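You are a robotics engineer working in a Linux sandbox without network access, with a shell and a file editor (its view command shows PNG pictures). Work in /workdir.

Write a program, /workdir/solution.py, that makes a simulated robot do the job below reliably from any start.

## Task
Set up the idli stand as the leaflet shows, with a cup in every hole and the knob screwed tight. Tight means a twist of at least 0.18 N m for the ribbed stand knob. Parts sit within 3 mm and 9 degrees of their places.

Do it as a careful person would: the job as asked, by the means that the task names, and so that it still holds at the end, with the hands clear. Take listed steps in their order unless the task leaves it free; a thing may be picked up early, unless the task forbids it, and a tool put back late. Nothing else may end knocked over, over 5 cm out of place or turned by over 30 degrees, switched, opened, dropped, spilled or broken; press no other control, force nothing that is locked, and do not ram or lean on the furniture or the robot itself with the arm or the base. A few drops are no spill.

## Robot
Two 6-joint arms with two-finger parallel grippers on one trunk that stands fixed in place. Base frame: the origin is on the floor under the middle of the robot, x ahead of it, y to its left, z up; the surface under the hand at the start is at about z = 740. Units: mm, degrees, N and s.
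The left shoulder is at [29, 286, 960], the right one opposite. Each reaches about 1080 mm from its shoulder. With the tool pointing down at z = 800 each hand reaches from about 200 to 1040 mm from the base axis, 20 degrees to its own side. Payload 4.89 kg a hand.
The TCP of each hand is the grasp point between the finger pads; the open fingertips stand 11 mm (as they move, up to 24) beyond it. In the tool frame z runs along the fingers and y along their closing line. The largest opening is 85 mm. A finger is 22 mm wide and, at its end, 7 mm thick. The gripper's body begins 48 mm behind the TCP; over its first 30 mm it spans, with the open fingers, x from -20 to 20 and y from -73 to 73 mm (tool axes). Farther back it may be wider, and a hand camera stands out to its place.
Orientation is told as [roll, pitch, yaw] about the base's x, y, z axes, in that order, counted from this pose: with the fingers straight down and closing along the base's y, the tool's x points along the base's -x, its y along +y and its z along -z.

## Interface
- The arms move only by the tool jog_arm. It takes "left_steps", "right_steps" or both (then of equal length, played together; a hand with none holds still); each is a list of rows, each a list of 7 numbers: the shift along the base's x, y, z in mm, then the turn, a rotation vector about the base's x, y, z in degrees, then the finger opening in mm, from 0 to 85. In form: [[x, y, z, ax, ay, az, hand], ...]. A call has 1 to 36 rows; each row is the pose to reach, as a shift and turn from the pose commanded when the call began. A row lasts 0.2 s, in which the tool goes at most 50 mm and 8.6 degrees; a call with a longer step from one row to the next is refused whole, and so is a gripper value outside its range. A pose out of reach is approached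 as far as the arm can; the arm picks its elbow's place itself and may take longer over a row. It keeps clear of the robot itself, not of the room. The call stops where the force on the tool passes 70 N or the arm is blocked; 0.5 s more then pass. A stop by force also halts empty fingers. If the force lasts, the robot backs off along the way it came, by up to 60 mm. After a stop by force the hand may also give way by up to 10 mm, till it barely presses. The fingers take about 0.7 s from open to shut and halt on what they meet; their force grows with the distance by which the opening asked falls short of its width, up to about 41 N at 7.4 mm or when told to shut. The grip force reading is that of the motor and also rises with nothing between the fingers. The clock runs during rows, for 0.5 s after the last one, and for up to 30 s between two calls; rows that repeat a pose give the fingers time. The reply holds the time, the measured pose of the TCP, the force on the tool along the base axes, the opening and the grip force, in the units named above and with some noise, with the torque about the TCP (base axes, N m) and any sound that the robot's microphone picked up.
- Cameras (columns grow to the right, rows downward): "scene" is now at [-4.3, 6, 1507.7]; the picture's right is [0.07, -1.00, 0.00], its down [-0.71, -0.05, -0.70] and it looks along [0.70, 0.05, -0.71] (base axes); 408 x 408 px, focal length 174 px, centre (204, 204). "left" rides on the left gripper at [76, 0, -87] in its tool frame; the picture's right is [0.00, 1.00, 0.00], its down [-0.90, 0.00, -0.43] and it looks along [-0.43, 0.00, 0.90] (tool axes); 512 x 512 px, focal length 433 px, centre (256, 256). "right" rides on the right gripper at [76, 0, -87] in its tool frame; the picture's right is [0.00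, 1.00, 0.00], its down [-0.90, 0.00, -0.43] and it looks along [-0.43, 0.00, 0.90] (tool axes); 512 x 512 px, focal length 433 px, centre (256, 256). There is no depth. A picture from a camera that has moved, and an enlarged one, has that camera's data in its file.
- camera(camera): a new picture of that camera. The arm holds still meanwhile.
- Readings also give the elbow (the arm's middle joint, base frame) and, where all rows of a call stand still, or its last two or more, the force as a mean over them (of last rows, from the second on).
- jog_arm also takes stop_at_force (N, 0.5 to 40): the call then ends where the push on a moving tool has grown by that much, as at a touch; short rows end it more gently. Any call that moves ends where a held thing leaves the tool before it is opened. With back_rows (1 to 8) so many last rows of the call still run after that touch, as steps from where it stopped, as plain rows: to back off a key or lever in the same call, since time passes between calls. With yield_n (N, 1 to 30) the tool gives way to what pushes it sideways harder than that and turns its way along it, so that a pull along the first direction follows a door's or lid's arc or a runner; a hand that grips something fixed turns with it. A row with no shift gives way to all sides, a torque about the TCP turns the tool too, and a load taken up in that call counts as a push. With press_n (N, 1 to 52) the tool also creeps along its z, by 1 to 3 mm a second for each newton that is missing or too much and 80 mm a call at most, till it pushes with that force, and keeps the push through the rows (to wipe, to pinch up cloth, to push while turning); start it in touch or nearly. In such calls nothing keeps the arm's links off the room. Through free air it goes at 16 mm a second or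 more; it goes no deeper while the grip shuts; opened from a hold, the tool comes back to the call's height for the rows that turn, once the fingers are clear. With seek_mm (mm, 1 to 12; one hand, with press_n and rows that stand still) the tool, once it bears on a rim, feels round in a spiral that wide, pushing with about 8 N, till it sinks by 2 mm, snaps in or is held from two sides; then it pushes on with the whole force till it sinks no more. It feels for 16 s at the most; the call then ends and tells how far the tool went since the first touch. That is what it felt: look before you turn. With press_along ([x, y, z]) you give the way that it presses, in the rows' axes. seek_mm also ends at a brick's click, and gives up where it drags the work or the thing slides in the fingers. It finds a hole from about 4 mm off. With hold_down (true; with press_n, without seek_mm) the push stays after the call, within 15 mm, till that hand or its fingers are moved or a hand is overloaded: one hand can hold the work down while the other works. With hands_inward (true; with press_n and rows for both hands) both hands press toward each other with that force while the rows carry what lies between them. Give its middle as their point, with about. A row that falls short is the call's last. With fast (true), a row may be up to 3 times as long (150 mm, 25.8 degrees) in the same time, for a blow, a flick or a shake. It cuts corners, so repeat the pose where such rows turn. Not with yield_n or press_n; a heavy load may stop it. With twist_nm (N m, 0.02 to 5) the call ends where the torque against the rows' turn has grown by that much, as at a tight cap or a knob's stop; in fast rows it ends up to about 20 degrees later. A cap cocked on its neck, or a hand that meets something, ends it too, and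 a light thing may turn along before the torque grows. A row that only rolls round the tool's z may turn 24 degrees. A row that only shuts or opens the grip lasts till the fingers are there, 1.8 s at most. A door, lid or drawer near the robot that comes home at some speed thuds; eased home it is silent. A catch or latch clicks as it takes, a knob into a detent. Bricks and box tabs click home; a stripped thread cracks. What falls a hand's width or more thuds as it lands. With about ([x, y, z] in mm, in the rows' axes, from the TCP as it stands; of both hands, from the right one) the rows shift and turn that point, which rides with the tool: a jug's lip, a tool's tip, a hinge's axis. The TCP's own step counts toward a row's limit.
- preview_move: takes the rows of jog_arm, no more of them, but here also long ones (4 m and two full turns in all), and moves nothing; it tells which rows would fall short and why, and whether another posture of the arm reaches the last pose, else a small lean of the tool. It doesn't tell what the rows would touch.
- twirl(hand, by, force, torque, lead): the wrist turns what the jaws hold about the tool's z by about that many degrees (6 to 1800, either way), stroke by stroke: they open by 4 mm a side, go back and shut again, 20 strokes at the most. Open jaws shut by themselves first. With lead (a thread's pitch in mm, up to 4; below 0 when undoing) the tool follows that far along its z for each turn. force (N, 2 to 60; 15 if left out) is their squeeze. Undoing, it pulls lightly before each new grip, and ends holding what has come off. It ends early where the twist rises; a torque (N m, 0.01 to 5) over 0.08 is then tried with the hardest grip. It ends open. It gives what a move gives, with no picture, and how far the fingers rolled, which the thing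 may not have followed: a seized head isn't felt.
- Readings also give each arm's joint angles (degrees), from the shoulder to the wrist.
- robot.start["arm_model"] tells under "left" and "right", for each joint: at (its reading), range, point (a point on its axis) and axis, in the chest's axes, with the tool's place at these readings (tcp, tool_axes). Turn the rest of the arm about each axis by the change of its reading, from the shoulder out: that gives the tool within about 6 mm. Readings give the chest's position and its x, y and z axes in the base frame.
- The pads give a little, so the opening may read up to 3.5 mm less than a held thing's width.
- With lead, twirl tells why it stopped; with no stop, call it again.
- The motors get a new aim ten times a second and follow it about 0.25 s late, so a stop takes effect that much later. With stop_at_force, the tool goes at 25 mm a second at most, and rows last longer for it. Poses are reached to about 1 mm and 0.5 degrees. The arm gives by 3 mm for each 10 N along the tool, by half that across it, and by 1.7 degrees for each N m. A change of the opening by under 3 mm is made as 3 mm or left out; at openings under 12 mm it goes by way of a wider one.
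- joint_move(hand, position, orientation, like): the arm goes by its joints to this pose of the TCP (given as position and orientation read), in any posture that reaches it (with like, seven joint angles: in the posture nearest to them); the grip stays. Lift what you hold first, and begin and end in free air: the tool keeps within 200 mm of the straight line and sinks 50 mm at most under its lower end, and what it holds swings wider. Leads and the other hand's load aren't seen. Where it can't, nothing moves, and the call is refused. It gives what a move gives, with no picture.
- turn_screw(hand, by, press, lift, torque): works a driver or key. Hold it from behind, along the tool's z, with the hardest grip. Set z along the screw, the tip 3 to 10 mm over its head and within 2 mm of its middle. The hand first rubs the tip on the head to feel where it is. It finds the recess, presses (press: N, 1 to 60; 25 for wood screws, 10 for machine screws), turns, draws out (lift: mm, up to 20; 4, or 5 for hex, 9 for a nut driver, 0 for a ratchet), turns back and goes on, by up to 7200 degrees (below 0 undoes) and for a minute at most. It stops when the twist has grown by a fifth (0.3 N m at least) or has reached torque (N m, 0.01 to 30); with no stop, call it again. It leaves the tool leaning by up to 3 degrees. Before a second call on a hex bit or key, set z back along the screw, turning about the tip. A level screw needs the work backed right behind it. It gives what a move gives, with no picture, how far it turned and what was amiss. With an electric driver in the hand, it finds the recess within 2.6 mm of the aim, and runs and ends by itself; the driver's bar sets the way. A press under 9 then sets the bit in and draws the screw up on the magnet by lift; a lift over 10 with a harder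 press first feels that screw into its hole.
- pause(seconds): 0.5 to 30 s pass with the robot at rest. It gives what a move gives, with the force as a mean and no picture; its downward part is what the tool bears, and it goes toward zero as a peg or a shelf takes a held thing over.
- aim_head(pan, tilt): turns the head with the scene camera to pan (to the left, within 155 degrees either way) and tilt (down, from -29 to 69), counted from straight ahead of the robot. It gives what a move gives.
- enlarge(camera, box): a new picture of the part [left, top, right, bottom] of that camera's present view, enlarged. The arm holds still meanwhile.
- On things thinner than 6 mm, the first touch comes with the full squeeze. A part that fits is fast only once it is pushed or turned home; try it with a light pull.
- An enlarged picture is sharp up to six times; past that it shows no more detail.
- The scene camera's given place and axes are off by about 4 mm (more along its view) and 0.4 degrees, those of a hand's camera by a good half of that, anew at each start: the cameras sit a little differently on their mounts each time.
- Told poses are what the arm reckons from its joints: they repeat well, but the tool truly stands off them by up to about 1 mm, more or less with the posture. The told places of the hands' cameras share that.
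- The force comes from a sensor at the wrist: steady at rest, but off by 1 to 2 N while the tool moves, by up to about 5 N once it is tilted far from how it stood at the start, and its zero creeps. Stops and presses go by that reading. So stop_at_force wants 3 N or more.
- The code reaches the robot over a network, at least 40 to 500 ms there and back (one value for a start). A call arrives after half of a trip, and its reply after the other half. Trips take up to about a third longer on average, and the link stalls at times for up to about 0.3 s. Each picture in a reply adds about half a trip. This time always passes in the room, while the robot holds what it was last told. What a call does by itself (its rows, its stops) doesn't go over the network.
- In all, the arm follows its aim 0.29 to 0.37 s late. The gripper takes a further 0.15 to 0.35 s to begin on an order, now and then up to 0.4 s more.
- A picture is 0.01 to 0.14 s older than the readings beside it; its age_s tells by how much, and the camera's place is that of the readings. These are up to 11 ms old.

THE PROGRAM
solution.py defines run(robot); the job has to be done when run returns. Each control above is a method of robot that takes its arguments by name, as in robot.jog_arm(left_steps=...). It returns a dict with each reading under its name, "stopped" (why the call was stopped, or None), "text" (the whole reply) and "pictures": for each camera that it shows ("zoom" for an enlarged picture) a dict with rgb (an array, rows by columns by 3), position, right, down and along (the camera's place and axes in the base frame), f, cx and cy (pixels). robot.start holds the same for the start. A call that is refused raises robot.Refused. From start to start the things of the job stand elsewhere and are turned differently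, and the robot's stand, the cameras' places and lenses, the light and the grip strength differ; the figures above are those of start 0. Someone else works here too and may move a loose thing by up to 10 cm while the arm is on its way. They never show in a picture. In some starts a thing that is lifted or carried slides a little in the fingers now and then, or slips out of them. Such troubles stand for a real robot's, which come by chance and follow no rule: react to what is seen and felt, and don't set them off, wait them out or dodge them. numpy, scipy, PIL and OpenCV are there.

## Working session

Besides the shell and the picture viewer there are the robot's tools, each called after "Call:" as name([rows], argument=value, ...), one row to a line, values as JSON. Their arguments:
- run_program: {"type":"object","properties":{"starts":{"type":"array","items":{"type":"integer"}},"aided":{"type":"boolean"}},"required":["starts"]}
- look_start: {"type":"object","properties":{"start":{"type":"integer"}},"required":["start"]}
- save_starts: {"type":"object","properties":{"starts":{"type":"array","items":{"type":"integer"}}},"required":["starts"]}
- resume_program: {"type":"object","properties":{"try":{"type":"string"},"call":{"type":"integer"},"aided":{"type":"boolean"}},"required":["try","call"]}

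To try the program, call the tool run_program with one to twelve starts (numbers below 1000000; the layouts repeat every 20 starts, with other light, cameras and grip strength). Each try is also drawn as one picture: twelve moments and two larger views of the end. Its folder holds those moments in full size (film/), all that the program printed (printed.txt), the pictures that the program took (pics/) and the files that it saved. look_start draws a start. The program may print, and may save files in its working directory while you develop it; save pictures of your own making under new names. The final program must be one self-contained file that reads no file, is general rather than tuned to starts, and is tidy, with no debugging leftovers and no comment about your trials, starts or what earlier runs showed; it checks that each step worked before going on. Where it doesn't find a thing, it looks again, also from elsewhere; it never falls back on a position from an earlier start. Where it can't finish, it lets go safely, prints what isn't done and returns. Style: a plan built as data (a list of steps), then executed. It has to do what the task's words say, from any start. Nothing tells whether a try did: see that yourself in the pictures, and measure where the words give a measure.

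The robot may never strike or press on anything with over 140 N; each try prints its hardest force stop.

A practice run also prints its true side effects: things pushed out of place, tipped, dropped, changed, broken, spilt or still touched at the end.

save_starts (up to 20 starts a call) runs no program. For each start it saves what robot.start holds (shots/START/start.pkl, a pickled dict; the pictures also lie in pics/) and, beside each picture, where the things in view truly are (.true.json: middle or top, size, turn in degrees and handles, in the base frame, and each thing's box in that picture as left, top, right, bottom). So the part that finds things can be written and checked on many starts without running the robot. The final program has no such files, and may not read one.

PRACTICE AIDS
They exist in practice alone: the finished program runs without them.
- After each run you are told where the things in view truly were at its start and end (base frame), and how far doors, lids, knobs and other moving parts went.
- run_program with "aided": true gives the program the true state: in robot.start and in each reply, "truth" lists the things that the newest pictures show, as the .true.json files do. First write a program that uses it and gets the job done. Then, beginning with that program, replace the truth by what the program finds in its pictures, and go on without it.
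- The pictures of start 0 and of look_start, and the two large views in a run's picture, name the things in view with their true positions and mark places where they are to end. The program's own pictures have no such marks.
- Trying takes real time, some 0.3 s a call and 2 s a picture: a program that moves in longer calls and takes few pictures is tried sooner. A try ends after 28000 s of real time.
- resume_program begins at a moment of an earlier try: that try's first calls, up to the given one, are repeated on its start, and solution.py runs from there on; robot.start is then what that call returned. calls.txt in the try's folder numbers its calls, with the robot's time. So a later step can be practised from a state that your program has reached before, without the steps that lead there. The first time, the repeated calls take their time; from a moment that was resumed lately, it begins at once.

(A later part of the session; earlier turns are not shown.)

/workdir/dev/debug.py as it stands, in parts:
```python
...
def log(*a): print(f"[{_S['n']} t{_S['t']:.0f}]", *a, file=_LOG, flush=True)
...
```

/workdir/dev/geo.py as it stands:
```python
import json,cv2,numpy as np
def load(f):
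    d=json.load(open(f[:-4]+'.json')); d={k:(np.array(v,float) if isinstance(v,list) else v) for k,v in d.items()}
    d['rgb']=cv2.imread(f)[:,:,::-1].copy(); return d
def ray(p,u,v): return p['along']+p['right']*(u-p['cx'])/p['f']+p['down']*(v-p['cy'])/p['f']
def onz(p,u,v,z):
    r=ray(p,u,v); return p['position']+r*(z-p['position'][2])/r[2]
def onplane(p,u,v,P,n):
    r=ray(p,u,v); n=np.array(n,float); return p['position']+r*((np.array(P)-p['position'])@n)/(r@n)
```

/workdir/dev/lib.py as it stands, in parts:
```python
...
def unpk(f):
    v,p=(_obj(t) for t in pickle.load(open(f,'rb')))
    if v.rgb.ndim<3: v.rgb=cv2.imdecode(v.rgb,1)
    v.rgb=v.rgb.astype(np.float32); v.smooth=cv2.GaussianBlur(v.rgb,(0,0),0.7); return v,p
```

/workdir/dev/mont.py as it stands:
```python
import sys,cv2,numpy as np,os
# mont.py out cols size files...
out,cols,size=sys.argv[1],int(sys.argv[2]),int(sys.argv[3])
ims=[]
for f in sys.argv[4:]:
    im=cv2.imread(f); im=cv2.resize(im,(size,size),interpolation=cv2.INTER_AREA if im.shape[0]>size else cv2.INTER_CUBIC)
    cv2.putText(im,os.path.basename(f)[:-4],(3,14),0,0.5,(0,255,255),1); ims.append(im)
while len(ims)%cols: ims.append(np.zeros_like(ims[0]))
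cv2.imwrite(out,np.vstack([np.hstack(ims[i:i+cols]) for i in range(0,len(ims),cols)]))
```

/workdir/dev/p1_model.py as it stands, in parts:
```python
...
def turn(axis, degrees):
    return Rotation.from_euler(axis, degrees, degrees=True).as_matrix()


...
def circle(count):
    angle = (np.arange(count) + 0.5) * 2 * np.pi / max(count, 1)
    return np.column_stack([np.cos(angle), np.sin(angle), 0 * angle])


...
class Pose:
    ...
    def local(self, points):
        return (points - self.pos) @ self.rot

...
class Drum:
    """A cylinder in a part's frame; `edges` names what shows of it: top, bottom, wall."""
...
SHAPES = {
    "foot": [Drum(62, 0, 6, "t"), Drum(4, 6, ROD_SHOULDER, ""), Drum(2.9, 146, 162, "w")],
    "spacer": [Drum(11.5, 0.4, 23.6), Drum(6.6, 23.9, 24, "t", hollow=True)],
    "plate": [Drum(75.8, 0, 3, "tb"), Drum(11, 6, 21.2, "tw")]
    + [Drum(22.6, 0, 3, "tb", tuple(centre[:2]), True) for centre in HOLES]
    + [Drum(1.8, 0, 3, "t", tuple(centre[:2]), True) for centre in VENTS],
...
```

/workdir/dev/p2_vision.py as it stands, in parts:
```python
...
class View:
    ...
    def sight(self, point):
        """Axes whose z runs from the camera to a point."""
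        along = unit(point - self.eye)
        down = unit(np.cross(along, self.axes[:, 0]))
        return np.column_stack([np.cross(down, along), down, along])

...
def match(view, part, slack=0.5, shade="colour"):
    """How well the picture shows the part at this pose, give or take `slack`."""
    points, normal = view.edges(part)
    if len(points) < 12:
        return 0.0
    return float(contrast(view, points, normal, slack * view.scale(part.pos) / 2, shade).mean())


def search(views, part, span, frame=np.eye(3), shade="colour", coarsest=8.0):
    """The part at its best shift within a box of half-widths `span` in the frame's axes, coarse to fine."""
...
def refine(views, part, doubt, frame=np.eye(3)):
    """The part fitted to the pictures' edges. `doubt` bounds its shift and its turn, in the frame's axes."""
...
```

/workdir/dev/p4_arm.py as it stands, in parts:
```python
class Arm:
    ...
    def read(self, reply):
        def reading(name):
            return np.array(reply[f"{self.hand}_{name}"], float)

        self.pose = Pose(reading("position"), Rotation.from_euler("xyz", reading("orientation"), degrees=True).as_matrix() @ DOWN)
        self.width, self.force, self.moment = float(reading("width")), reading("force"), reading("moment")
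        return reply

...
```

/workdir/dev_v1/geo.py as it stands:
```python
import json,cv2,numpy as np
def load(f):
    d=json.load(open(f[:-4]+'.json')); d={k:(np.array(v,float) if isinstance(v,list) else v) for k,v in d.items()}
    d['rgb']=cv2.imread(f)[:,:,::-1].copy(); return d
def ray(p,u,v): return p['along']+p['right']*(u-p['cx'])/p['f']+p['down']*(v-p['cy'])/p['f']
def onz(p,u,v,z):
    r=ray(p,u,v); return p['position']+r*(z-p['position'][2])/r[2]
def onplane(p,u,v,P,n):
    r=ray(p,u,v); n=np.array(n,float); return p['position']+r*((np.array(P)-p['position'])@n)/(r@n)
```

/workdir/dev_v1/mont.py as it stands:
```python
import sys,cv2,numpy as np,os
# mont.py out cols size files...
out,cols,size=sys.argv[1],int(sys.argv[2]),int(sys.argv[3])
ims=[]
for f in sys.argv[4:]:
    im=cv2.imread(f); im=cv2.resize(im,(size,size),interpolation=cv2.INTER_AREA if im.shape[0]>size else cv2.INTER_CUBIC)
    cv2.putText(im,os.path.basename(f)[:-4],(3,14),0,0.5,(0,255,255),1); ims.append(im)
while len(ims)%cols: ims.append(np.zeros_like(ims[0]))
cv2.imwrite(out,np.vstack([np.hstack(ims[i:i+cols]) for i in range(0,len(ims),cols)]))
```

Call:
run_program(starts=[0,6,15,2], aided=true)

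```text
start 0: the program ran to its end; ended at 2287 s after 895 calls; force stops 0; side effects: none; picture: runs/013_start0/film.png
truly, at the start (base frame, mm): idli stand foot middle [735.0, 50.0, 821.0], turned -12.0 degrees; black spacer middle [810.0, 405.0, 756.0], turned 90.0 degrees; four-hole steamer plate middle [618.0, 440.0, 755.0], turned -90.0 degrees; idli cup middle [577.0, -111.0, 757.0], turned -86.0 degrees; idli cup middle [583.0, -197.0, 757.0], turned -86.0 degrees; idli cup middle [589.0, -282.0, 757.0], turned -86.0 degrees; idli cup middle [594.0, -368.0, 757.0], turned -86.0 degrees; four-hole steamer plate middle [618.0, 256.0, 755.0], turned -90.0 degrees; idli cup middle [663.0, -105.0, 757.0], turned -86.0 degrees; idli cup middle [669.0, -191.0, 757.0], turned -86.0 degrees; idli cup middle [863.0, -192.0, 753.0], turned -153.0 degrees; idli cup middle [680.0, -363.0, 757.0], turned -86.0 degrees; black spacer middle [956.0, 305.0, 752.0], turned 63.0 degrees; four-hole steamer plate middle [802.0, 256.0, 755.0], turned -90.0 degrees; idli cup middle [855.0, -82.0, 753.0], turned 56.0 degrees; idli cup middle [679.0, -287.0, 757.0], turned 43.0 degrees
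truly, at the end (base frame, mm): idli stand foot middle [737.0, 51.0, 821.0], turned -12.0 degrees; black spacer middle [810.0, 405.0, 756.0], turned 90.0 degrees; four-hole steamer plate middle [737.0, 51.0, 787.0], turned -104.0 degrees; idli cup middle [577.0, -111.0, 757.0], turned -86.0 degrees; idli cup middle [583.0, -197.0, 757.0], turned -86.0 degrees; idli cup middle [589.0, -282.0, 757.0], turned -86.0 degrees; idli cup middle [844.0, -192.0, 753.0], turned -72.0 degrees; four-hole steamer plate middle [618.0, 256.0, 755.0], turned -90.0 degrees; idli cup middle [663.0, -105.0, 757.0], turned -86.0 degrees; idli cup middle [669.0, -191.0, 757.0], turned -86.0 degrees; idli cup middle [713.0, 92.0, 782.0], turned 148.0 degrees; idli cup middle [696.0, 27.0, 782.0], turned -14.0 degrees; black spacer middle [956.0, 305.0, 752.0], turned 63.0 degrees; four-hole steamer plate middle [802.0, 256.0, 755.0], turned -90.0 degrees; idli cup middle [855.0, -82.0, 753.0], turned 56.0 degrees; idli cup middle [679.0, -287.0, 757.0], turned 43.0 degrees
set cup 3 into plate 1: the cup does not sit in its place
set cup 3 into plate 1: the cup does not find its seat
set cup 3 into plate 1: the cup does not find its seat
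check the cups of plate 1: a cup does not sit in its hole
check the cups of plate 1: a cup does not sit in its hole
check the cups of plate 1: the cup does not find its seat
check the cups of plate 1: the cup does not find its seat
check the cups of plate 1: a cup does not sit in its hole
check the cups of plate 1: a cup does not sit in its hole
Not done: check the cups of plate 1; slide spacer 2 down the rod; slide plate 2 down the rod; set cup 1 into plate 2; set cup 2 into plate 2; set cup 3 into plate 2; set cup 4 into plate 2; check the cups of plate 2; slide spacer 3 down the rod; slide plate 3 down the rod; set cup 1 into plate 3; set cup 2 into plate 3; set cup 3 into plate 3; set cup 4 into plate 3; check the cups of plate 3; set the knob on the rod's thread; screw the knob tight; draw the hands clear

start 6: the program ran to its end; ended at 1924 s after 909 calls; force stops 0; side effects: id cup7 is still touched; picture: runs/013_start6/film.png
truly, at the start (base frame, mm): idli stand foot middle [804.0, 172.0, 821.0], turned 76.0 degrees; black spacer middle [928.0, 491.0, 756.0], turned -159.0 degrees; four-hole steamer plate middle [671.0, 535.0, 755.0], turned -90.0 degrees; idli cup middle [642.0, 27.0, 757.0], turned -94.0 degrees; idli cup middle [635.0, -59.0, 757.0], turned -94.0 degrees; idli cup middle [628.0, -145.0, 757.0], turned -94.0 degrees; idli cup middle [622.0, -230.0, 757.0], turned -94.0 degrees; black spacer middle [810.0, 531.0, 756.0], turned -168.0 degrees; four-hole steamer plate middle [671.0, 351.0, 755.0], turned -90.0 degrees; idli cup middle [727.0, 20.0, 757.0], turned -94.0 degrees; idli cup middle [800.0, -71.0, 757.0], turned -19.0 degrees; idli cup middle [965.0, -186.0, 753.0], turned -20.0 degrees; idli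 cup middle [708.0, -237.0, 757.0], turned -94.0 degrees; four-hole steamer plate middle [855.0, 351.0, 755.0], turned -90.0 degrees; idli cup middle [813.0, 14.0, 757.0], turned -94.0 degrees; idli cup middle [908.0, -68.0, 753.0], turned -70.0 degrees
truly, at the end (base frame, mm): idli stand foot middle [804.0, 171.0, 821.0], turned 77.0 degrees; black spacer middle [928.0, 491.0, 756.0], turned -159.0 degrees; four-hole steamer plate middle [671.0, 535.0, 755.0], turned -90.0 degrees; idli cup middle [844.0, 195.0, 782.0], turned -49.0 degrees; idli cup middle [828.0, 131.0, 782.0], turned -129.0 degrees; black spacer middle [803.0, 171.0, 764.0], turned 166.0 degrees; four-hole steamer plate middle [804.0, 171.0, 787.0], turned -105.0 degrees; idli cup middle [727.0, 20.0, 757.0], turned -94.0 degrees; idli cup middle [800.0, -71.0, 757.0], turned -19.0 degrees; idli cup middle [781.0, 212.0, 782.0], turned -40.0 degrees; idli cup middle [761.0, 147.0, 821.0], turned -89.0 degrees; four-hole steamer plate middle [855.0, 351.0, 755.0], turned -90.0 degrees; idli cup middle [813.0, 14.0, 757.0], turned -94.0 degrees; idli cup middle [642.0, 27.0, 757.0], turned -48.0 degrees; idli cup middle [763.0, 148.0, 782.0], turned -56.0 degrees; ribbed stand knob middle [912.0, 570.0, 760.0], turned 31.0 degrees
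check the cups of plate 1: a cup does not sit in its hole
check the cups of plate 1: the cup does not find its seat
check the cups of plate 1: the cup does not find its seat
check the cups of plate 1: a cup does not sit in its hole
check the cups of plate 1: the cup does not find its seat
check the cups of plate 1: the cup does not find its seat
Not done: check the cups of plate 1; slide spacer 2 down the rod; slide plate 2 down the rod; set cup 1 into plate 2; set cup 2 into plate 2; set cup 3 into plate 2; set cup 4 into plate 2; check the cups of plate 2; slide spacer 3 down the rod; slide plate 3 down the rod; set cup 1 into plate 3; set cup 2 into plate 3; set cup 3 into plate 3; set cup 4 into plate 3; check the cups of plate 3; set the knob on the rod's thread; screw the knob tight; draw the hands clear

start 15: the program ran to its end; ended at 1816 s after 785 calls; force stops 0; side effects: none; picture: runs/013_start15/film.png
truly, at the start (base frame, mm): idli stand foot middle [834.0, 95.0, 821.0], turned 165.0 degrees; black spacer middle [1023.0, 430.0, 752.0], turned -74.0 degrees; four-hole steamer plate middle [660.0, 487.0, 755.0], turned -92.0 degrees; idli cup middle [652.0, -48.0, 757.0], turned -90.0 degrees; idli cup middle [652.0, -134.0, 757.0], turned -90.0 degrees; idli cup middle [652.0, -220.0, 757.0], turned -90.0 degrees; idli cup middle [652.0, -306.0, 757.0], turned -90.0 degrees; black spacer middle [995.0, 339.0, 752.0], turned 119.0 degrees; four-hole steamer plate middle [653.0, 303.0, 755.0], turned -92.0 degrees; idli cup middle [738.0, -48.0, 757.0], turned -90.0 degrees; idli cup middle [738.0, -134.0, 757.0], turned -90.0 degrees; idli cup middle [817.0, -148.0, 757.0], turned 77.0 degrees; idli cup middle [738.0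, -306.0, 757.0], turned -90.0 degrees; black spacer middle [814.0, 445.0, 756.0], turned -75.0 degrees; four-hole steamer plate middle [837.0, 296.0, 755.0], turned -92.0 degrees; idli cup middle [824.0, -48.0, 757.0], turned -90.0 degrees
truly, at the end (base frame, mm): idli stand foot middle [834.0, 97.0, 821.0], turned 165.0 degrees; black spacer middle [1023.0, 430.0, 752.0], turned -74.0 degrees; four-hole steamer plate middle [660.0, 487.0, 755.0], turned -92.0 degrees; idli cup middle [858.0, 55.0, 782.0], turned -110.0 degrees; idli cup middle [875.0, 119.0, 782.0], turned -34.0 degrees; idli cup middle [652.0, -220.0, 757.0], turned -90.0 degrees; idli cup middle [652.0, -306.0, 757.0], turned -90.0 degrees; black spacer middle [995.0, 339.0, 752.0], turned 119.0 degrees; four-hole steamer plate middle [834.0, 96.0, 787.0], turned -105.0 degrees; idli cup middle [738.0, -48.0, 757.0], turned -90.0 degrees; idli cup middle [738.0, -134.0, 757.0], turned -90.0 degrees; idli cup middle [817.0, -148.0, 757.0], turned 77.0 degrees; idli cup middle [645.0, 303.0, 757.0], turned -31.0 degrees; black spacer middle [835.0, 96.0, 764.0], turned -102.0 degrees; four-hole steamer plate middle [837.0, 296.0, 755.0], turned -92.0 degrees; idli cup middle [824.0, -48.0, 757.0], turned -90.0 degrees
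slide spacer 1 down the rod: the spacer has slipped out of the left hand
set cup 1 into plate 1: the cup does not show in the left hand
check the cups of plate 1: a cup does not sit in its hole
check the cups of plate 1: the cup does not find its seat
check the cups of plate 1: the cup does not find its seat
check the cups of plate 1: the cup does not find its seat
check the cups of plate 1: a cup does not sit in its hole
check the cups of plate 1: a cup does not sit in its hole
Not done: check the cups of plate 1; slide spacer 2 down the rod; slide plate 2 down the rod; set cup 1 into plate 2; set cup 2 into plate 2; set cup 3 into plate 2; set cup 4 into plate 2; check the cups of plate 2; slide spacer 3 down the rod; slide plate 3 down the rod; set cup 1 into plate 3; set cup 2 into plate 3; set cup 3 into plate 3; set cup 4 into plate 3; check the cups of plate 3; set the knob on the rod's thread; screw the knob tight; draw the hands clear

start 2: the program ran to its end; ended at 2883 s after 1205 calls; force stops 0; side effects: id cup2 is still touched; picture: runs/013_start2/film.png
truly, at the start (base frame, mm): idli stand foot middle [697.0, 223.0, 821.0], turned -83.0 degrees; four-hole steamer plate middle [621.0, 585.0, 755.0], turned -90.0 degrees; idli cup middle [593.0, 56.0, 757.0], turned -86.0 degrees; idli cup middle [599.0, -29.0, 757.0], turned -86.0 degrees; idli cup middle [605.0, -115.0, 757.0], turned -86.0 degrees; idli cup middle [610.0, -201.0, 757.0], turned -86.0 degrees; black spacer middle [921.0, 511.0, 752.0], turned -151.0 degrees; four-hole steamer plate middle [621.0, 401.0, 755.0], turned -90.0 degrees; idli cup middle [679.0, 62.0, 757.0], turned -86.0 degrees; idli cup middle [720.0, -31.0, 757.0], turned -28.0 degrees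; idli cup middle [690.0, -110.0, 757.0], turned -86.0 degrees; idli cup middle [696.0, -195.0, 757.0], turned -86.0 degrees; four-hole steamer plate middle [812.0, 392.0, 755.0], turned -6.0 degrees; idli cup middle [759.0, 77.0, 757.0], turned -53.0 degrees; idli cup middle [853.0, -119.0, 755.0], turned 150.0 degrees; idli cup middle [776.0, -104.0, 757.0], turned -86.0 degrees
truly, at the end (base frame, mm): idli stand foot middle [697.0, 222.0, 821.0], turned -82.0 degrees; four-hole steamer plate middle [697.0, 223.0, 833.0], turned -85.0 degrees; idli cup middle [599.0, -29.0, 757.0], turned -86.0 degrees; idli cup middle [659.0, 253.0, 869.0], turned -95.0 degrees; black spacer middle [921.0, 511.0, 752.0], turned -151.0 degrees; four-hole steamer plate middle [697.0, 222.0, 787.0], turned -82.0 degrees; idli cup middle [679.0, 62.0, 757.0], turned -86.0 degrees; idli cup middle [704.0, 426.0, 757.0], turned -99.0 degrees; idli cup middle [729.0, 333.0, 761.0], turned 61.0 degrees; idli cup middle [588.0, 54.0, 757.0], turned -73.0 degrees; four-hole steamer plate middle [812.0, 392.0, 755.0], turned -6.0 degrees; idli cup middle [659.0, 253.0, 830.0], turned -69.0 degrees; idli cup middle [661.0, 251.0, 782.0], turned 156.0 degrees; idli cup middle [670.0, 184.0, 782.0], turned -52.0 degrees; idli cup middle [736.0, 194.0, 782.0], turned -94.0 degrees; ribbed stand knob middle [965.0, 551.0, 756.0], turned 144.0 degrees
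set cup 2 into plate 1: the cup does not sit in its place
set cup 2 into plate 1: the cup does not find its seat
check the cups of plate 1: a cup does not sit in its hole
check the cups of plate 1: the cup does not find its seat
set cup 2 into plate 2: the cup does not sit in its place
set cup 2 into plate 2: the cup does not sit in its place
set cup 2 into plate 2: the stand is not where it was
set cup 2 into plate 2: the cup does not sit in its place
set cup 2 into plate 2: the stand is not where it was
set cup 2 into plate 2: the stand is not where it was
Not done: set cup 2 into plate 2; set cup 3 into plate 2; set cup 4 into plate 2; check the cups of plate 2; slide spacer 3 down the rod; slide plate 3 down the rod; set cup 1 into plate 3; set cup 2 into plate 3; set cup 3 into plate 3; set cup 4 into plate 3; check the cups of plate 3; set the knob on the rod's thread; screw the knob tight; draw the hands clear
```

```bash
cd /workdir; sed -n '1,/STEP slide spacer 2/p' runs/013_start6/log.txt | cut -c1-210 | grep -v "detect" | head -110
```

```text
[0 t0] STEP slide spacer 1 down the rod cpu 0
[1 t1] ['stopped', 'text', 'time_s', 'left_position', 'left_orientation', 'left_force', 'left_mean force', 'left_moment', 'left_width', 'left_grip_force', 'left_joint angles', 'left_elbow', 'right_position', 'r
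left_position: [701.4, 335.6, 1025.6]
left_orientation: [0.0, 0.1, 0.0]
left_force: [0.3, -0.4, -0.1]
left_mean force: [-0.03, 0.02, -0.06]
left_moment: [0.06, 0.04, 0.0]
left_width: 85.1
left_grip_force: 0.1
left_joint angles: [-4.4, 20.9, 0.0, 82.3, 103.1, 90.0, -4.4]
left_elbow: [212.0, 424.7, 1357.1]
right_position: [582.2, -223.5, 1086.7]
right_orientation: [0.0, 0.0, 0.0]
right_force: [0.1, -0.2, 0.0]
right_mean force: [-0.02, -0.01, 0.03]
right_moment: [0.02, 0.02, 0.01]
right_width: 85.1
right_grip_force: 0.1
right_joint angles: [6.7, 7.2, 0.0, 90.6, 97.8, 90.0, 6.7]
right_elbow: [112.1, -407.1, 1381.9]
left joints allow a turn about the tool's z of: [170.0, -180.0]
chest position: [0.2, 0.1, 960.0]
chest axes: [[1.0, 0.0, 0.0], [0.0, 1.0, 0.0], [0.0, 0.0, 1.0]]
head pan, tilt: [12.2, 44.0]
[9 t8]   find_stand foot [813.3 173.9 740. ] y0.0 tilt0.0 s0.50 err [9.3 1.9 0.5] tilt 0 dyaw 14.0
[18 t34]   locate plate [670.7 351.1 740.2] y-0.1 tilt0.0 s0.67 err [-0.3  0.1 -3.8] tilt 0 dyaw -0.1 moved [-9.  -1.5 -3.8]
[18 t34]   locate plate [671.8 352.  739.9] y-0.1 tilt0.0 s0.69 err [ 0.8  1.  -4.1] tilt 0 dyaw -0.1 moved [-7.8 -0.6 -4.1]
[18 t34]   locate plate [671.4 353.5 740.1] y-0.2 tilt0.0 s0.69 err [ 0.4  2.5 -3.9] tilt 0 dyaw -0.2 moved [-8.2  0.9 -3.9]
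[18 t34]   locate plate [673.9 352.3 739.9] y-0.1 tilt0.0 s0.64 err [ 2.9  1.3 -4.1] tilt 0 dyaw -0.1 moved [-5.8 -0.3 -4.1]
[18 t34]   mount [ 0.4  0.8 -4. ] [-0.2  0.2  0.1] plate [670.9 352.4 744. ] y0.2 tilt0.0 s0.67 err [-0.1  1.4  0. ] tilt 0 dyaw 0.2
[27 t60]   locate cup [ 619.6 -230.3  746.6] y0.0 tilt0.0 s0.65 err [-2.4 -0.3  2.6] tilt 0 moved [-5.1  0.5  2.6]
[27 t60]   locate cup [ 620.3 -231.2  746. ] y0.0 tilt0.0 s0.64 err [-1.7 -1.2  2. ] tilt 0 moved [-4.5 -0.3  2. ]
[27 t60]   locate cup [ 621.2 -230.7  746.1] y0.0 tilt0.0 s0.72 err [-0.8 -0.7  2.1] tilt 0 moved [-3.6  0.2  2.1]
[27 t60]   locate cup [ 619.2 -231.2  745.5] y0.0 tilt0.0 s0.72 err [-2.8 -1.2  1.5] tilt 0 moved [-5.5 -0.3  1.5]
[27 t60]   mount [ 0.6 -0.5  2.1] [0.2 0.3 0. ] cup [ 620.4 -230.4  744. ] y0.0 tilt0.0 s0.61 err [-1.6 -0.4  0. ] tilt 0
[32 t76]   fit_stand foot [802.  174.  739.5] y0.0 tilt0.0 s0.50 err [-2.  2.  0.] tilt 0 dyaw 14.0 moved [-0.4  0.1]
[42 t90]   rod [-14.    1.1] err [-2.   2.   0.5] tilt 0 dyaw 0.0
[42 t90]   sight_rod foot [804.7 173.7 740.1] y-14.0 tilt0.0 s0.50 err [0.7 1.7 0.6] tilt 0 dyaw 0.0 moved [ 2.8 -0.3]
[42 t90]  take left spacer [807.7 533.6 744. ] score 17.0 lean 37 yaw 20
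[45 t96]   locate spacer [808.3 531.4 745. ] y0.0 tilt0.0 s0.56 err [-1.7  0.4  1. ] tilt 0 moved [ 0.5 -2.2  1. ]
[45 t96]   locate knob [817.7 534.5 737.7] y0.0 tilt0.0 s0.15  moved [ 9.9  0.8 -6.3]
[52 t108]   measure_held spacer [804.6 174.3 915.6] y-23.9 tilt0.3 s0.57 err [-1.4  1.3  1.6] tilt 0 slid [-0.1  0.7  1.4] spun 0.0 w22.7
[53 t108]   fit_stand foot [800.3 173.9 739.9] y-14.0 tilt0.0 s0.36 err [-3.7  1.9  0.4] tilt 0 dyaw 0.0 moved [-4.5  0.2]
[55 t111]     nudge [0. 0. 0.] F [ 1.3  1.1 -1.2] at [793.4 174.4 948.8]
[57 t117]     nudge [0. 0. 0.] F [-1.6  0.6 -0.5] at [792.2 173.4 905.2]
[58 t118]     nudge [-0.7 -0.1  0. ] F [-1.7  0.2 -0.7] at [792.2 173.3 905.1]
[59 t119]     nudge [-0.7 -0.2  0. ] F [ 0.8  0.9 -1.5] at [792.2 173.3 905. ]
[61 t126]     nudge [0. 0. 0.] F [ 1.2  1.1 -1.4] at [792.  173.5 791.5]
[62 t128]    > stopped in row 6 (left hand): touch [792.0, 173.4, 787.1] F [0.8, 1.4, -0.5] M [-0.21, 0.0, -0.16] w 22.7
[62 t128]   lower over seat [-1.1 -0.4  2.4]
[65 t130]   confirm True spacer [804.5 173.2 752. ] y-24.0 tilt0.4 s0.57 err [-0.4  1.2 -0. ] tilt 0 off [-0.2 -0.3 -0. ]
[65 t130] STEP slide plate 1 down the rod cpu 16
[75 t144]   rod [-12.    1.1] err [0.7 1.5 0.5] tilt 0 dyaw 2.0
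[75 t144]   sight_rod foot [804.5 173.7 740.4] y-12.0 tilt0.0 s0.49 err [0.5 1.7 0.9] tilt 0 dyaw 2.0 moved [-0.2  0.2]
[75 t144]  take left plate [668.8 352.7 744. ] score 17.0 lean 37 yaw 0
[78 t150]   locate plate [670.3 352.2 743.7] y0.0 tilt0.0 s0.62 err [-0.7  1.2 -0.3] tilt 0 dyaw 0.0 moved [ 1.5 -0.4 -0.3]
[85 t162]   measure_held plate [803.6 174.7 916.5] y-11.8 tilt0.8 s0.46 err [-1.3  1.5  0.5] tilt 0 dyaw 0.2 slid [-0.3  0.7  2.1] spun 0.1 w20.8
[86 t162]   fit_stand foot [800.3 174.7 740.2] y-12.0 tilt0.0 s0.56 err [-3.7  2.7  0.7] tilt 0 dyaw 2.0 moved [-4.2  1. ]
[88 t167]     nudge [0. 0. 0.] F [ 1.3  1.2 -2.8] at [796.2 174.7 946.9]
[90 t173]     nudge [0. 0. 0.] F [-2.4  0.8 -1.2] at [795.2 174.7 901.4]
[91 t175]     nudge [-0.7 -0.1  0. ] F [-0.7  0.9 -2.2] at [794.8 174.6 901.1]
[92 t176]     nudge [-0.7 -0.1  0. ] F [-0.5  0.8 -2.4] at [794.8 174.6 901.1]
[93 t177]     nudge [-0.7 -0.2  0. ] F [ 1.3  1.2 -2.4] at [793.9 174.5 900.9]
[95 t183]     nudge [0. 0. 0.] F [ 1.6  1.  -2.6] at [794.1 174.  811.5]
[96 t185]    > stopped in row 7 (left hand): touch [794.0, 174.7, 807.1] F [1.7, 0.9, -0.9] M [-0.19, 0.08, -0.16] w 20.8
[96 t185]   lower over seat [-0.9 -0.4  2. ]
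[99 t187]   confirm True plate [803. 174. 776.] y-11.8 tilt0.5 s0.55 err [-1.  2.  0.] tilt 0 dyaw 0.2 off [-1.5  0.2  0. ]
[99 t187] STEP set cup 1 into plate 1 cpu 21
[99 t187]  take left cup [641.   27.9 744. ] score 14.8 lean 0 yaw -20
[103 t198]   locate cup [641.5  28.3 746.8] y0.0 tilt0.0 s0.63 err [-0.5  1.3  2.8] tilt 0 moved [0.5 0.5 2.8]
[111 t219]   measure_held cup [846.4 201.9 806.9] y48.0 tilt0.5 s0.42 err [1.4 1.8 0.9] tilt 0 slid [ 3.1  1.  -1.2] spun -0.0 w51.5
[112 t219]   fit_stand foot [804.3 172.5 740.2] y-12.0 tilt0.0 s0.44 err [0.3 0.5 0.7] tilt 0 dyaw 1.0 moved [-0.2 -1.2]
[114 t223]     nudge [0. 0. 0.] F [ 0.4  0.2 -0.3] at [843.3 196.9 841. ]
[116 t228]     nudge [0. 0. 0.] F [0.4 0.2 0.3] at [842.1 196.6 807.5]
[117 t230]    > stopped in row 7 (left hand): touch [842.5, 196.8, 803.1] F [0.4, 0.5, 0.1] M [-0.06, 0.06, 0.0] w 51.5
[117 t230]   lower over seat [-0.3  0.1 -0. ]
[120 t233]   confirm True cup [842.6 197.5 771. ] y48.2 tilt0.2 s0.34 err [-0.4  1.5  2. ] tilt 0 off [-1.5 -1.   1.8]
[120 t233] STEP set cup 2 into plate 1 cpu 28
[120 t233]  take right cup [ 970.1 -186.1  740. ] score 14.6 lean 28 yaw 10
[124 t246]   locate cup [ 964.  -185.7  739.7] y0.0 tilt0.0 s0.66 err [-1.   0.3 -0.3] tilt 0 moved [-6.1  0.4 -0.3]
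[131 t260]   measure_held cup [785.3 212.4 805. ] y-11.8 tilt0.2 s0.58 err [ 6.3  0.5 -4. ] tilt 0 slid [ 7.7  0.6 -4.2] spun -0.0 w51.5
[132 t260]   fit_stand foot [803.9 171.6 738.8] y-12.6 tilt0.0 s0.50 err [-0.1 -0.4 -0.7] tilt 0 dyaw 0.4 moved [-0.4 -0.9]
[134 t263]     nudge [0. 0. 0.] F [1.4 1.4 0.2] at [763.4 211.1 844.2]
[136 t269]     nudge [0. 0. 0.] F [0.6 1.2 0.9] at [763.5 211.1 812.1]
[137 t271]    > stopped in row 6 (right hand): touch [764.8, 211.6, 808.1] F [0.8, -0.2, 2.1] M [-0.04, 0.06, -0.02] w 51.5
[137 t271]   lower over seat [ 2.1 -0.1  0.7]
[140 t273]   confirm True cup [777.3 210.  767.4] y-12.4 tilt1.0 s0.50 err [ 0.2  0.2 -1.6] tilt 0 off [-1.1 -1.4 -0.4]
[140 t273] STEP set cup 3 into plate 1 cpu 31
[140 t273]  take right cup [ 796.6 -244.1  744. ] score 14.9 lean 15 yaw -0
[143 t281]   locate cup [ 792.2 -243.2  743.9] y0.0 tilt0.0 s0.65  moved [-4.4  0.9 -0.1]
[150 t293]   measure_held cup [764.2 146.7 806.8] y37.9 tilt0.2 s0.41  slid [ 0.7  0.7 -1.3] spun -0.0 w51.5
[151 t293]   fit_stand foot [803.7 172.4 739.1] y-9.6 tilt0.0 s0.46 err [-0.3  0.4 -0.4] tilt 0 dyaw 3.4 moved [-0.2  0.8]
[153 t296]     nudge [0. 0. 0.] F [ 0.6  0.6 -0.8] at [761.9 141.1 843.5]
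[155 t301]     nudge [0. 0. 0.] F [0.5 0.  0.3] at [761.9 141.  808.8]
[156 t303]    > stopped in row 7 (right hand): touch [762.0, 141.3, 803.3] F [-0.2, 0.7, 1.5] M [-0.17, 0.02, -0.02] w 51.2
[156 t303]   lower over seat [ 0.3 -0.  -1.3]
[159 t306]   confirm True cup [765.2 145.6 768.1] y40.6 tilt0.3 s0.45  off [0.1 0.9 0. ]
[159 t306] STEP set cup 4 into plate 1 cpu 36
[159 t306]  take left cup [634.6 -58.1 744. ] score 14.7 lean 0 yaw -30
[163 t327]   locate cup [634.9 -57.3 747.1] y0.0 tilt0.0 s0.59 err [-0.1  1.7  3.1] tilt 0 moved [0.3 0.8 3.1]
[170 t338]   measure_held cup [831.8 132.8 807.7] y-29.5 tilt0.2 s0.48 err [-0.2  1.8  2.7] tilt 0 slid [ 1.1  0.6 -0.2] spun 0.0 w52.0
[171 t338]   fit_stand foot [804.1 173.  741.3] y-9.8 tilt0.0 s0.42 err [0.1 1.  1.8] tilt 0 dyaw 3.2 moved [0.4 0.7]
[173 t342]     nudge [0. 0. 0.] F [-0.3  0.1 -0.2] at [831.4 134.4 839.9]
[175 t347]     nudge [0. 0. 0.] F [-0.1  0.2  0. ] at [831.5 133.9 806.7]
[176 t348]    > stopped in row 5 (left hand): touch [831.6, 134.1, 803.7] F [0.4, 0.0, 0.3] M [-0.04, 0.06, 0.0] w 52.0
[176 t348]   lower over seat [ 0.8 -0.3  1.2]
[179 t351]   confirm True cup [831.6 135.2 771.8] y-29.6 tilt0.1 s0.52 err [-0.4  2.2  2.8] tilt 0 off [0.  0.9 1.5]
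[179 t351] STEP check the cups of plate 1 cpu 45
[183 t358]   fit_stand foot [803.8 173.9 739.3] y-9.8 tilt0.0 s0.48 err [-0.2  1.9 -0.2] tilt 0 dyaw 3.2 moved [-0.3  0.8]
[183 t358]   confirm True cup [842.  201.1 768.3] y-9.6 tilt0.3 s0.55 err [-0.1  2.  -0.7] tilt 0 off [-0.6 -0.3 -0. ]
```

```bash
cd /workdir && sed -n '/STEP check the cups of plate 1/,$p' runs/013_start6/log.txt | cut -c1-180 | grep -v "detect\|nudge\|stopped" | head -14; R=runs/013_start6; python3 dev/mont.py view/a.jpg 4 480 $R/o111_measur.jpg $R/o112_fit_st.jpg $R/o120_confir.jpg $R/o131_measur.jpg $R/o132_fit_st.jpg $R/o140_confir.jpg $R/o150_measur.jpg $R/o151_fit_st.jpg $R/o183_fit_st.jpg $R/o042_sight_.jpg $R/o042_sight_1.jpg $R/o042_sight_2.jpg
```

```text
[179 t351] STEP check the cups of plate 1 cpu 45
[183 t358]   fit_stand foot [803.8 173.9 739.3] y-9.8 tilt0.0 s0.48 err [-0.2  1.9 -0.2] tilt 0 dyaw 3.2 moved [-0.3  0.8]
[183 t358]   confirm True cup [842.  201.1 768.3] y-9.6 tilt0.3 s0.55 err [-0.1  2.  -0.7] tilt 0 off [-0.6 -0.3 -0. ]
[183 t358]   confirm True cup [776.3 212.6 768.7] y-9.6 tilt0.5 s0.51 err [-0.8  2.6 -0.3] tilt 0 off [-0.1  0.   0.4]
[183 t358]   confirm False cup [768.7 145.8 764.2] y-9.6 tilt1.1 s0.39  off [ 3.7 -0.3 -4.1]
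[183 t358]   confirm True cup [831.2 135.2 768.6] y-9.6 tilt0.1 s0.57 err [-0.8  2.1 -0.4] tilt 0 off [-0.1 -0.   0.3]
[183 t358] TROUBLE a cup does not sit in its hole
[191 t367]   find_stand foot [803.  174.2 740. ] y-10.2 tilt0.0 s0.47 err [-1.   2.2  0.5] tilt 0 dyaw 2.8
[195 t388]   fit_stand foot [803.6 173.8 739.3] y-9.8 tilt0.0 s0.46 err [-0.4  1.8 -0.2] tilt 0 dyaw 3.2 moved [ 0.6 -0.4]
[199 t392]   fit_stand foot [803.4 173.8 739.6] y-9.8 tilt0.0 s0.45 err [-0.6  1.8  0.1] tilt 0 dyaw 3.2 moved [-0.2 -0. ]
[199 t392]   confirm False cup [767.4 146.  765.5] y-9.6 tilt1.3 s0.41  off [ 2.9 -0.  -3.1]
[251 t564]  take right cup [911.6 -67.2 740. ] score 14.9 lean 15 yaw 10
[255 t578]   locate cup [907.  -67.8 739.8] y0.0 tilt0.0 s0.59 err [-1.   0.2 -0.2] tilt 0 moved [-4.6 -0.6 -0.2]
[262 t591]   measure_held cup [765.9 149.5 804. ] y30.4 tilt0.6 s0.38 err [ 0.8  2.5 -2. ] tilt 1 slid [ 2.4  0.7 -4.7] spun -0.0 w51.2
```

View /workdir/view/a.jpg

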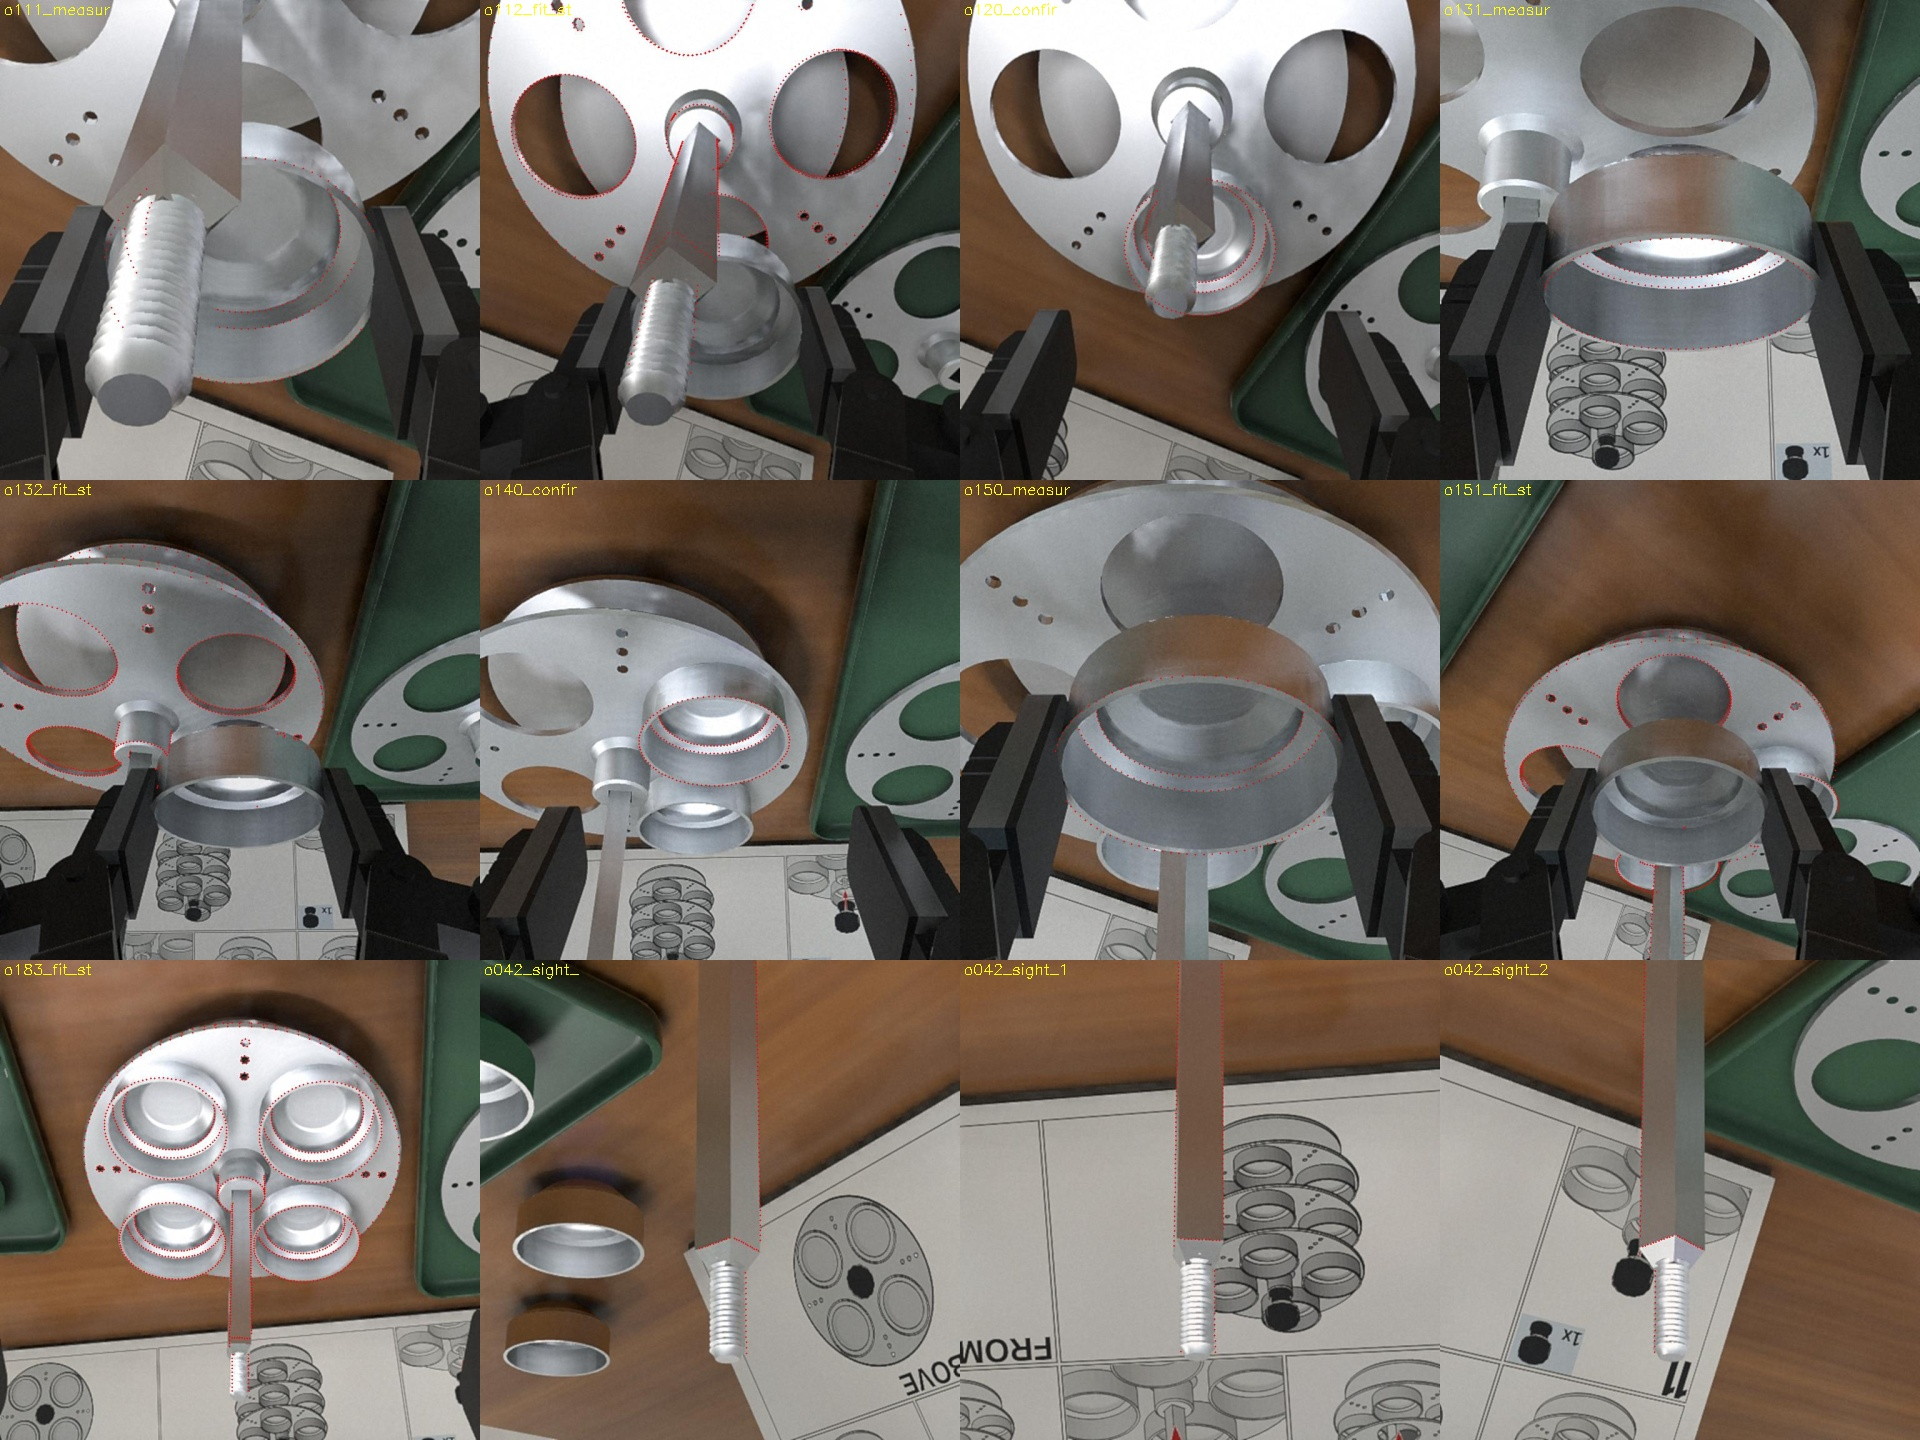

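```bash
cd /workdir && cat >> dev/lib.py <<'E'
import re
def cases(pat,what,tag):
    """(file, view, fit, true middle or None, line) for log lines of a kind"""
    for run in sorted(glob.glob('/workdir/runs/'+pat)):
        L={}
        for l in open(run+'/log.txt'):
            m=re.match(r'\[(\d+) t\d+\]\s+'+what,l)
            if m: L[int(m[1])]=l
        for n,l in L.items():
            f=f'{run}/o{n:03d}_{tag}.pkl'
            if not os.path.exists(f): continue
            v,p=unpk(f); m=re.search(r'err \[([^\]]*)\]',l)
            yield f[14:-4],v,p,(p.middle-np.array(m[1].split(),float) if m else None),l
E
cat > dev/t9.py <<'E'
import sys; sys.path.insert(0,'/workdir/dev')
exec(open('/workdir/dev/lib.py').read())
from collections import defaultdict
D=defaultdict(list)
for what,tag in (('locate plate','loc_plate'),('locate spacer','loc_spacer'),('locate cup','loc_cup'),('measure_held plate','measur'),('measure_held spacer','measur')):
  for f,v,p,T,l in cases('013_*',what,tag):
    if T is None or not v.eye.any() or int(f.split('/o')[1][:3].strip('_'))<30: continue
    F=v.screens[0]; 
    e=(p.middle-T)@v.sight(p.middle)
    cam=np.round(F.local(v.eye),1)
    D[f.split('/')[0],tuple(cam),what].append((np.linalg.norm(p.middle-v.eye),*e,180-F.tilt))
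for k in sorted(D): print(k[0],np.array(k[1]),k[2],len(D[k]),np.median(D[k],0),np.std(D[k],0)[3].round(1))
E
python3 dev/t9.py; grep -h mount runs/013_*/log.txt | cut -c1-130
```

```text
013_start0 [ 76.6  -1.8 -84.3] locate plate 1 [182.52  -0.41   0.09   0.56  37.03] 0.0
013_start0 [ 76.6  -1.8 -84.3] locate spacer 1 [184.46  -0.12   0.22  -0.62  36.91] 0.0
013_start0 [ 76.6  -1.8 -84.3] measure_held plate 1 [127.3   -0.59   0.77   0.07  36.61] 0.0
013_start0 [ 76.6  -1.8 -84.3] measure_held spacer 1 [128.51   0.5   -0.11  -1.2   37.05] 0.0
013_start0 [ 79.   -1.8 -92.6] locate cup 4 [190.5    1.14   0.21   0.66  21.42] 0.4
013_start15 [ 76.4   0.1 -89.6] locate cup 4 [183.83   2.24   0.25  -2.62   0.32] 0.3
013_start15 [ 76.4   0.1 -89.6] locate plate 1 [185.9    2.08  -0.25  -0.43  36.93] 0.0
013_start15 [ 76.4   0.1 -89.6] locate spacer 1 [185.45   2.24   0.25  -0.18  36.95] 0.0
013_start15 [ 76.4   0.1 -89.6] measure_held plate 1 [132.13   2.49  -0.24  -1.15  36.95] 0.0
013_start15 [ 76.4   0.1 -89.6] measure_held spacer 1 [143.39   2.32   0.77   7.53  37.16] 0.0
013_start15 [ 77.4   2.  -86. ] locate cup 1 [184.17   0.5   -0.58  -0.08  15.14] 0.0
013_start2 [ 72.2   0.3 -85.6] locate cup 10 [183.45  -0.65   0.42   0.33  27.95] 0.4
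013_start2 [ 76.9  -2.1 -92.2] locate cup 1 [185.27  -1.05   0.17  -2.56   0.12] 0.0
013_start2 [ 76.9  -2.1 -92.2] locate plate 2 [187.42  -1.43  -0.61  -1.44  36.91] 0.0
013_start2 [ 76.9  -2.1 -92.2] locate spacer 2 [190.45  -1.25  -0.64  -2.46  37.17] 0.2
013_start2 [ 76.9  -2.1 -92.2] measure_held plate 2 [134.11  -1.27  -0.29  -1.66  37.14] 0.1
013_start2 [ 76.9  -2.1 -92.2] measure_held spacer 2 [137.76  -2.32  -0.05  -2.2   36.81] 1.0
013_start6 [ 75.9   1.5 -90. ] locate cup 2 [183.22   1.22   0.39  -3.07   0.25] 0.1
013_start6 [ 75.9   1.5 -90. ] locate plate 1 [187.59   1.2   -0.61  -0.47  37.01] 0.0
013_start6 [ 75.9   1.5 -90. ] locate spacer 1 [188.03   0.93   0.11  -1.78  36.74] 0.0
013_start6 [ 75.9   1.5 -90. ] measure_held plate 1 [131.93   1.19  -0.07  -1.67  36.88] 0.0
013_start6 [ 75.9   1.5 -90. ] measure_held spacer 1 [134.7    1.19   0.98  -1.96  36.89] 0.0
013_start6 [ 76.1   1.  -84.1] locate cup 5 [179.74   0.47  -1.21  -0.52  15.05] 0.3
[17 t40]   mount [-1.3 -2.5  0.5] [ 1.1 -0.5  0.1] plate [619.2 439.8 744. ] y0.2 tilt0.0 s0.64 err [ 1.2 -0.2  0. ] tilt 0 dyaw 0
[26 t71]   mount [-2.3 -0.6 -7. ] [ 0.3 -1.1 -0. ] cup [ 594.4 -367.2  744. ] y0.0 tilt0.0 s0.65 err [0.4 0.8 0. ] tilt 0
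[17 t36]   mount [-1.   0.5 -3.9] [-0.2 -0.5 -0. ] plate [660.4 488.9 744. ] y-2.1 tilt0.0 s0.59 err [0.4 1.9 0. ] tilt 0 dyaw -0.
[26 t65]   mount [ 1.8 -0.9  0.2] [ 0.4  0.8 -0. ] cup [ 651.3 -305.6  744. ] y0.0 tilt0.0 s0.64 err [-0.7  0.4  0. ] tilt 0
[20 t42]   mount [-1.2  1.4 -5.8] [-0.6 -0.5  0. ] plate [620.8 399.8 744. ] y-0.2 tilt0.0 s0.66 err [-0.2 -1.2  0. ] tilt 0 dyaw 
[29 t70]   mount [0.3 2.3 2.3] [-1.1  0.1 -0. ] cup [ 610.5 -201.3  744. ] y0.0 tilt0.0 s0.62 err [ 0.5 -0.3  0. ] tilt 0
[18 t34]   mount [ 0.4  0.8 -4. ] [-0.2  0.2  0.1] plate [670.9 352.4 744. ] y0.2 tilt0.0 s0.67 err [-0.1  1.4  0. ] tilt 0 dyaw 0
[27 t60]   mount [ 0.6 -0.5  2.1] [0.2 0.3 0. ] cup [ 620.4 -230.4  744. ] y0.0 tilt0.0 s0.61 err [-1.6 -0.4  0. ] tilt 0
```

```bash
cd /workdir && cat > dev/t10.py <<'E'
import sys; sys.path.insert(0,'/workdir/dev')
exec(open('/workdir/dev/lib.py').read())
V=[(v,p) for w,t in(('locate plate','loc_plate'),('measure_held plate','measur')) for f,v,p,T,l in cases('013_*',w,t)]
names='R t rh hubr hubtop hubbot v0 v1 v2 vr'.split()
def shapes(x):
    R,t,rh,hr,ht,hb,v0,v1,v2,vr=x
    return [Drum(R,0,t,'tb'),Drum(hr,hb,ht,'tw')]+[Drum(rh,0,t,'tb',tuple(c[:2]),True) for c in 47*circle(4)]+[Drum(vr,0,t,'t',tuple((r*turn('z',a)[:,0])[:2]),True) for a in(0,90,180,270) for r in(v0,v1,v2)]
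x=np.array([75.2,3,22.4,10.9,21,6,52,60,68,1.8])
def cost(x,V):
    SHAPES['plate']=shapes(x)
    return np.mean([match(v,p,0.3) for v,p in V])
for it in range(3):
    SHAPES['plate']=shapes(x)
    V=[(v,refine([v],p,(3,3,3,1,1,1))) for v,p in V]
    for i in range(len(x)):
        if names[i]=='hubbot': continue
        c=np.arange(-.8,.81,.1)
        s=np.array([cost(x+d*np.eye(len(x))[i],V) for d in c]); s=ndimage.gaussian_filter1d(s,1)
        x[i]+=c[s.argmax()]
    print(dict(zip(names,x.round(2))),cost(x,V))
E
python3 dev/t10.py
```

```text
{'R': np.float64(75.1), 't': np.float64(3.0), 'rh': np.float64(22.5), 'hubr': np.float64(10.9), 'hubtop': np.float64(20.9), 'hubbot': np.float64(6.0), 'v0': np.float64(52.1), 'v1': np.float64(60.1), 'v2': np.float64(68.1), 'vr': np.float64(2.0)} 0.569388251219477
{'R': np.float64(75.1), 't': np.float64(3.0), 'rh': np.float64(22.5), 'hubr': np.float64(10.8), 'hubtop': np.float64(20.9), 'hubbot': np.float64(6.0), 'v0': np.float64(52.1), 'v1': np.float64(60.2), 'v2': np.float64(68.2), 'vr': np.float64(2.0)} 0.5695459821394512
{'R': np.float64(75.1), 't': np.float64(3.0), 'rh': np.float64(22.5), 'hubr': np.float64(10.8), 'hubtop': np.float64(20.9), 'hubbot': np.float64(6.0), 'v0': np.float64(52.1), 'v1': np.float64(60.2), 'v2': np.float64(68.2), 'vr': np.float64(2.0)} 0.5691589755671365
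```

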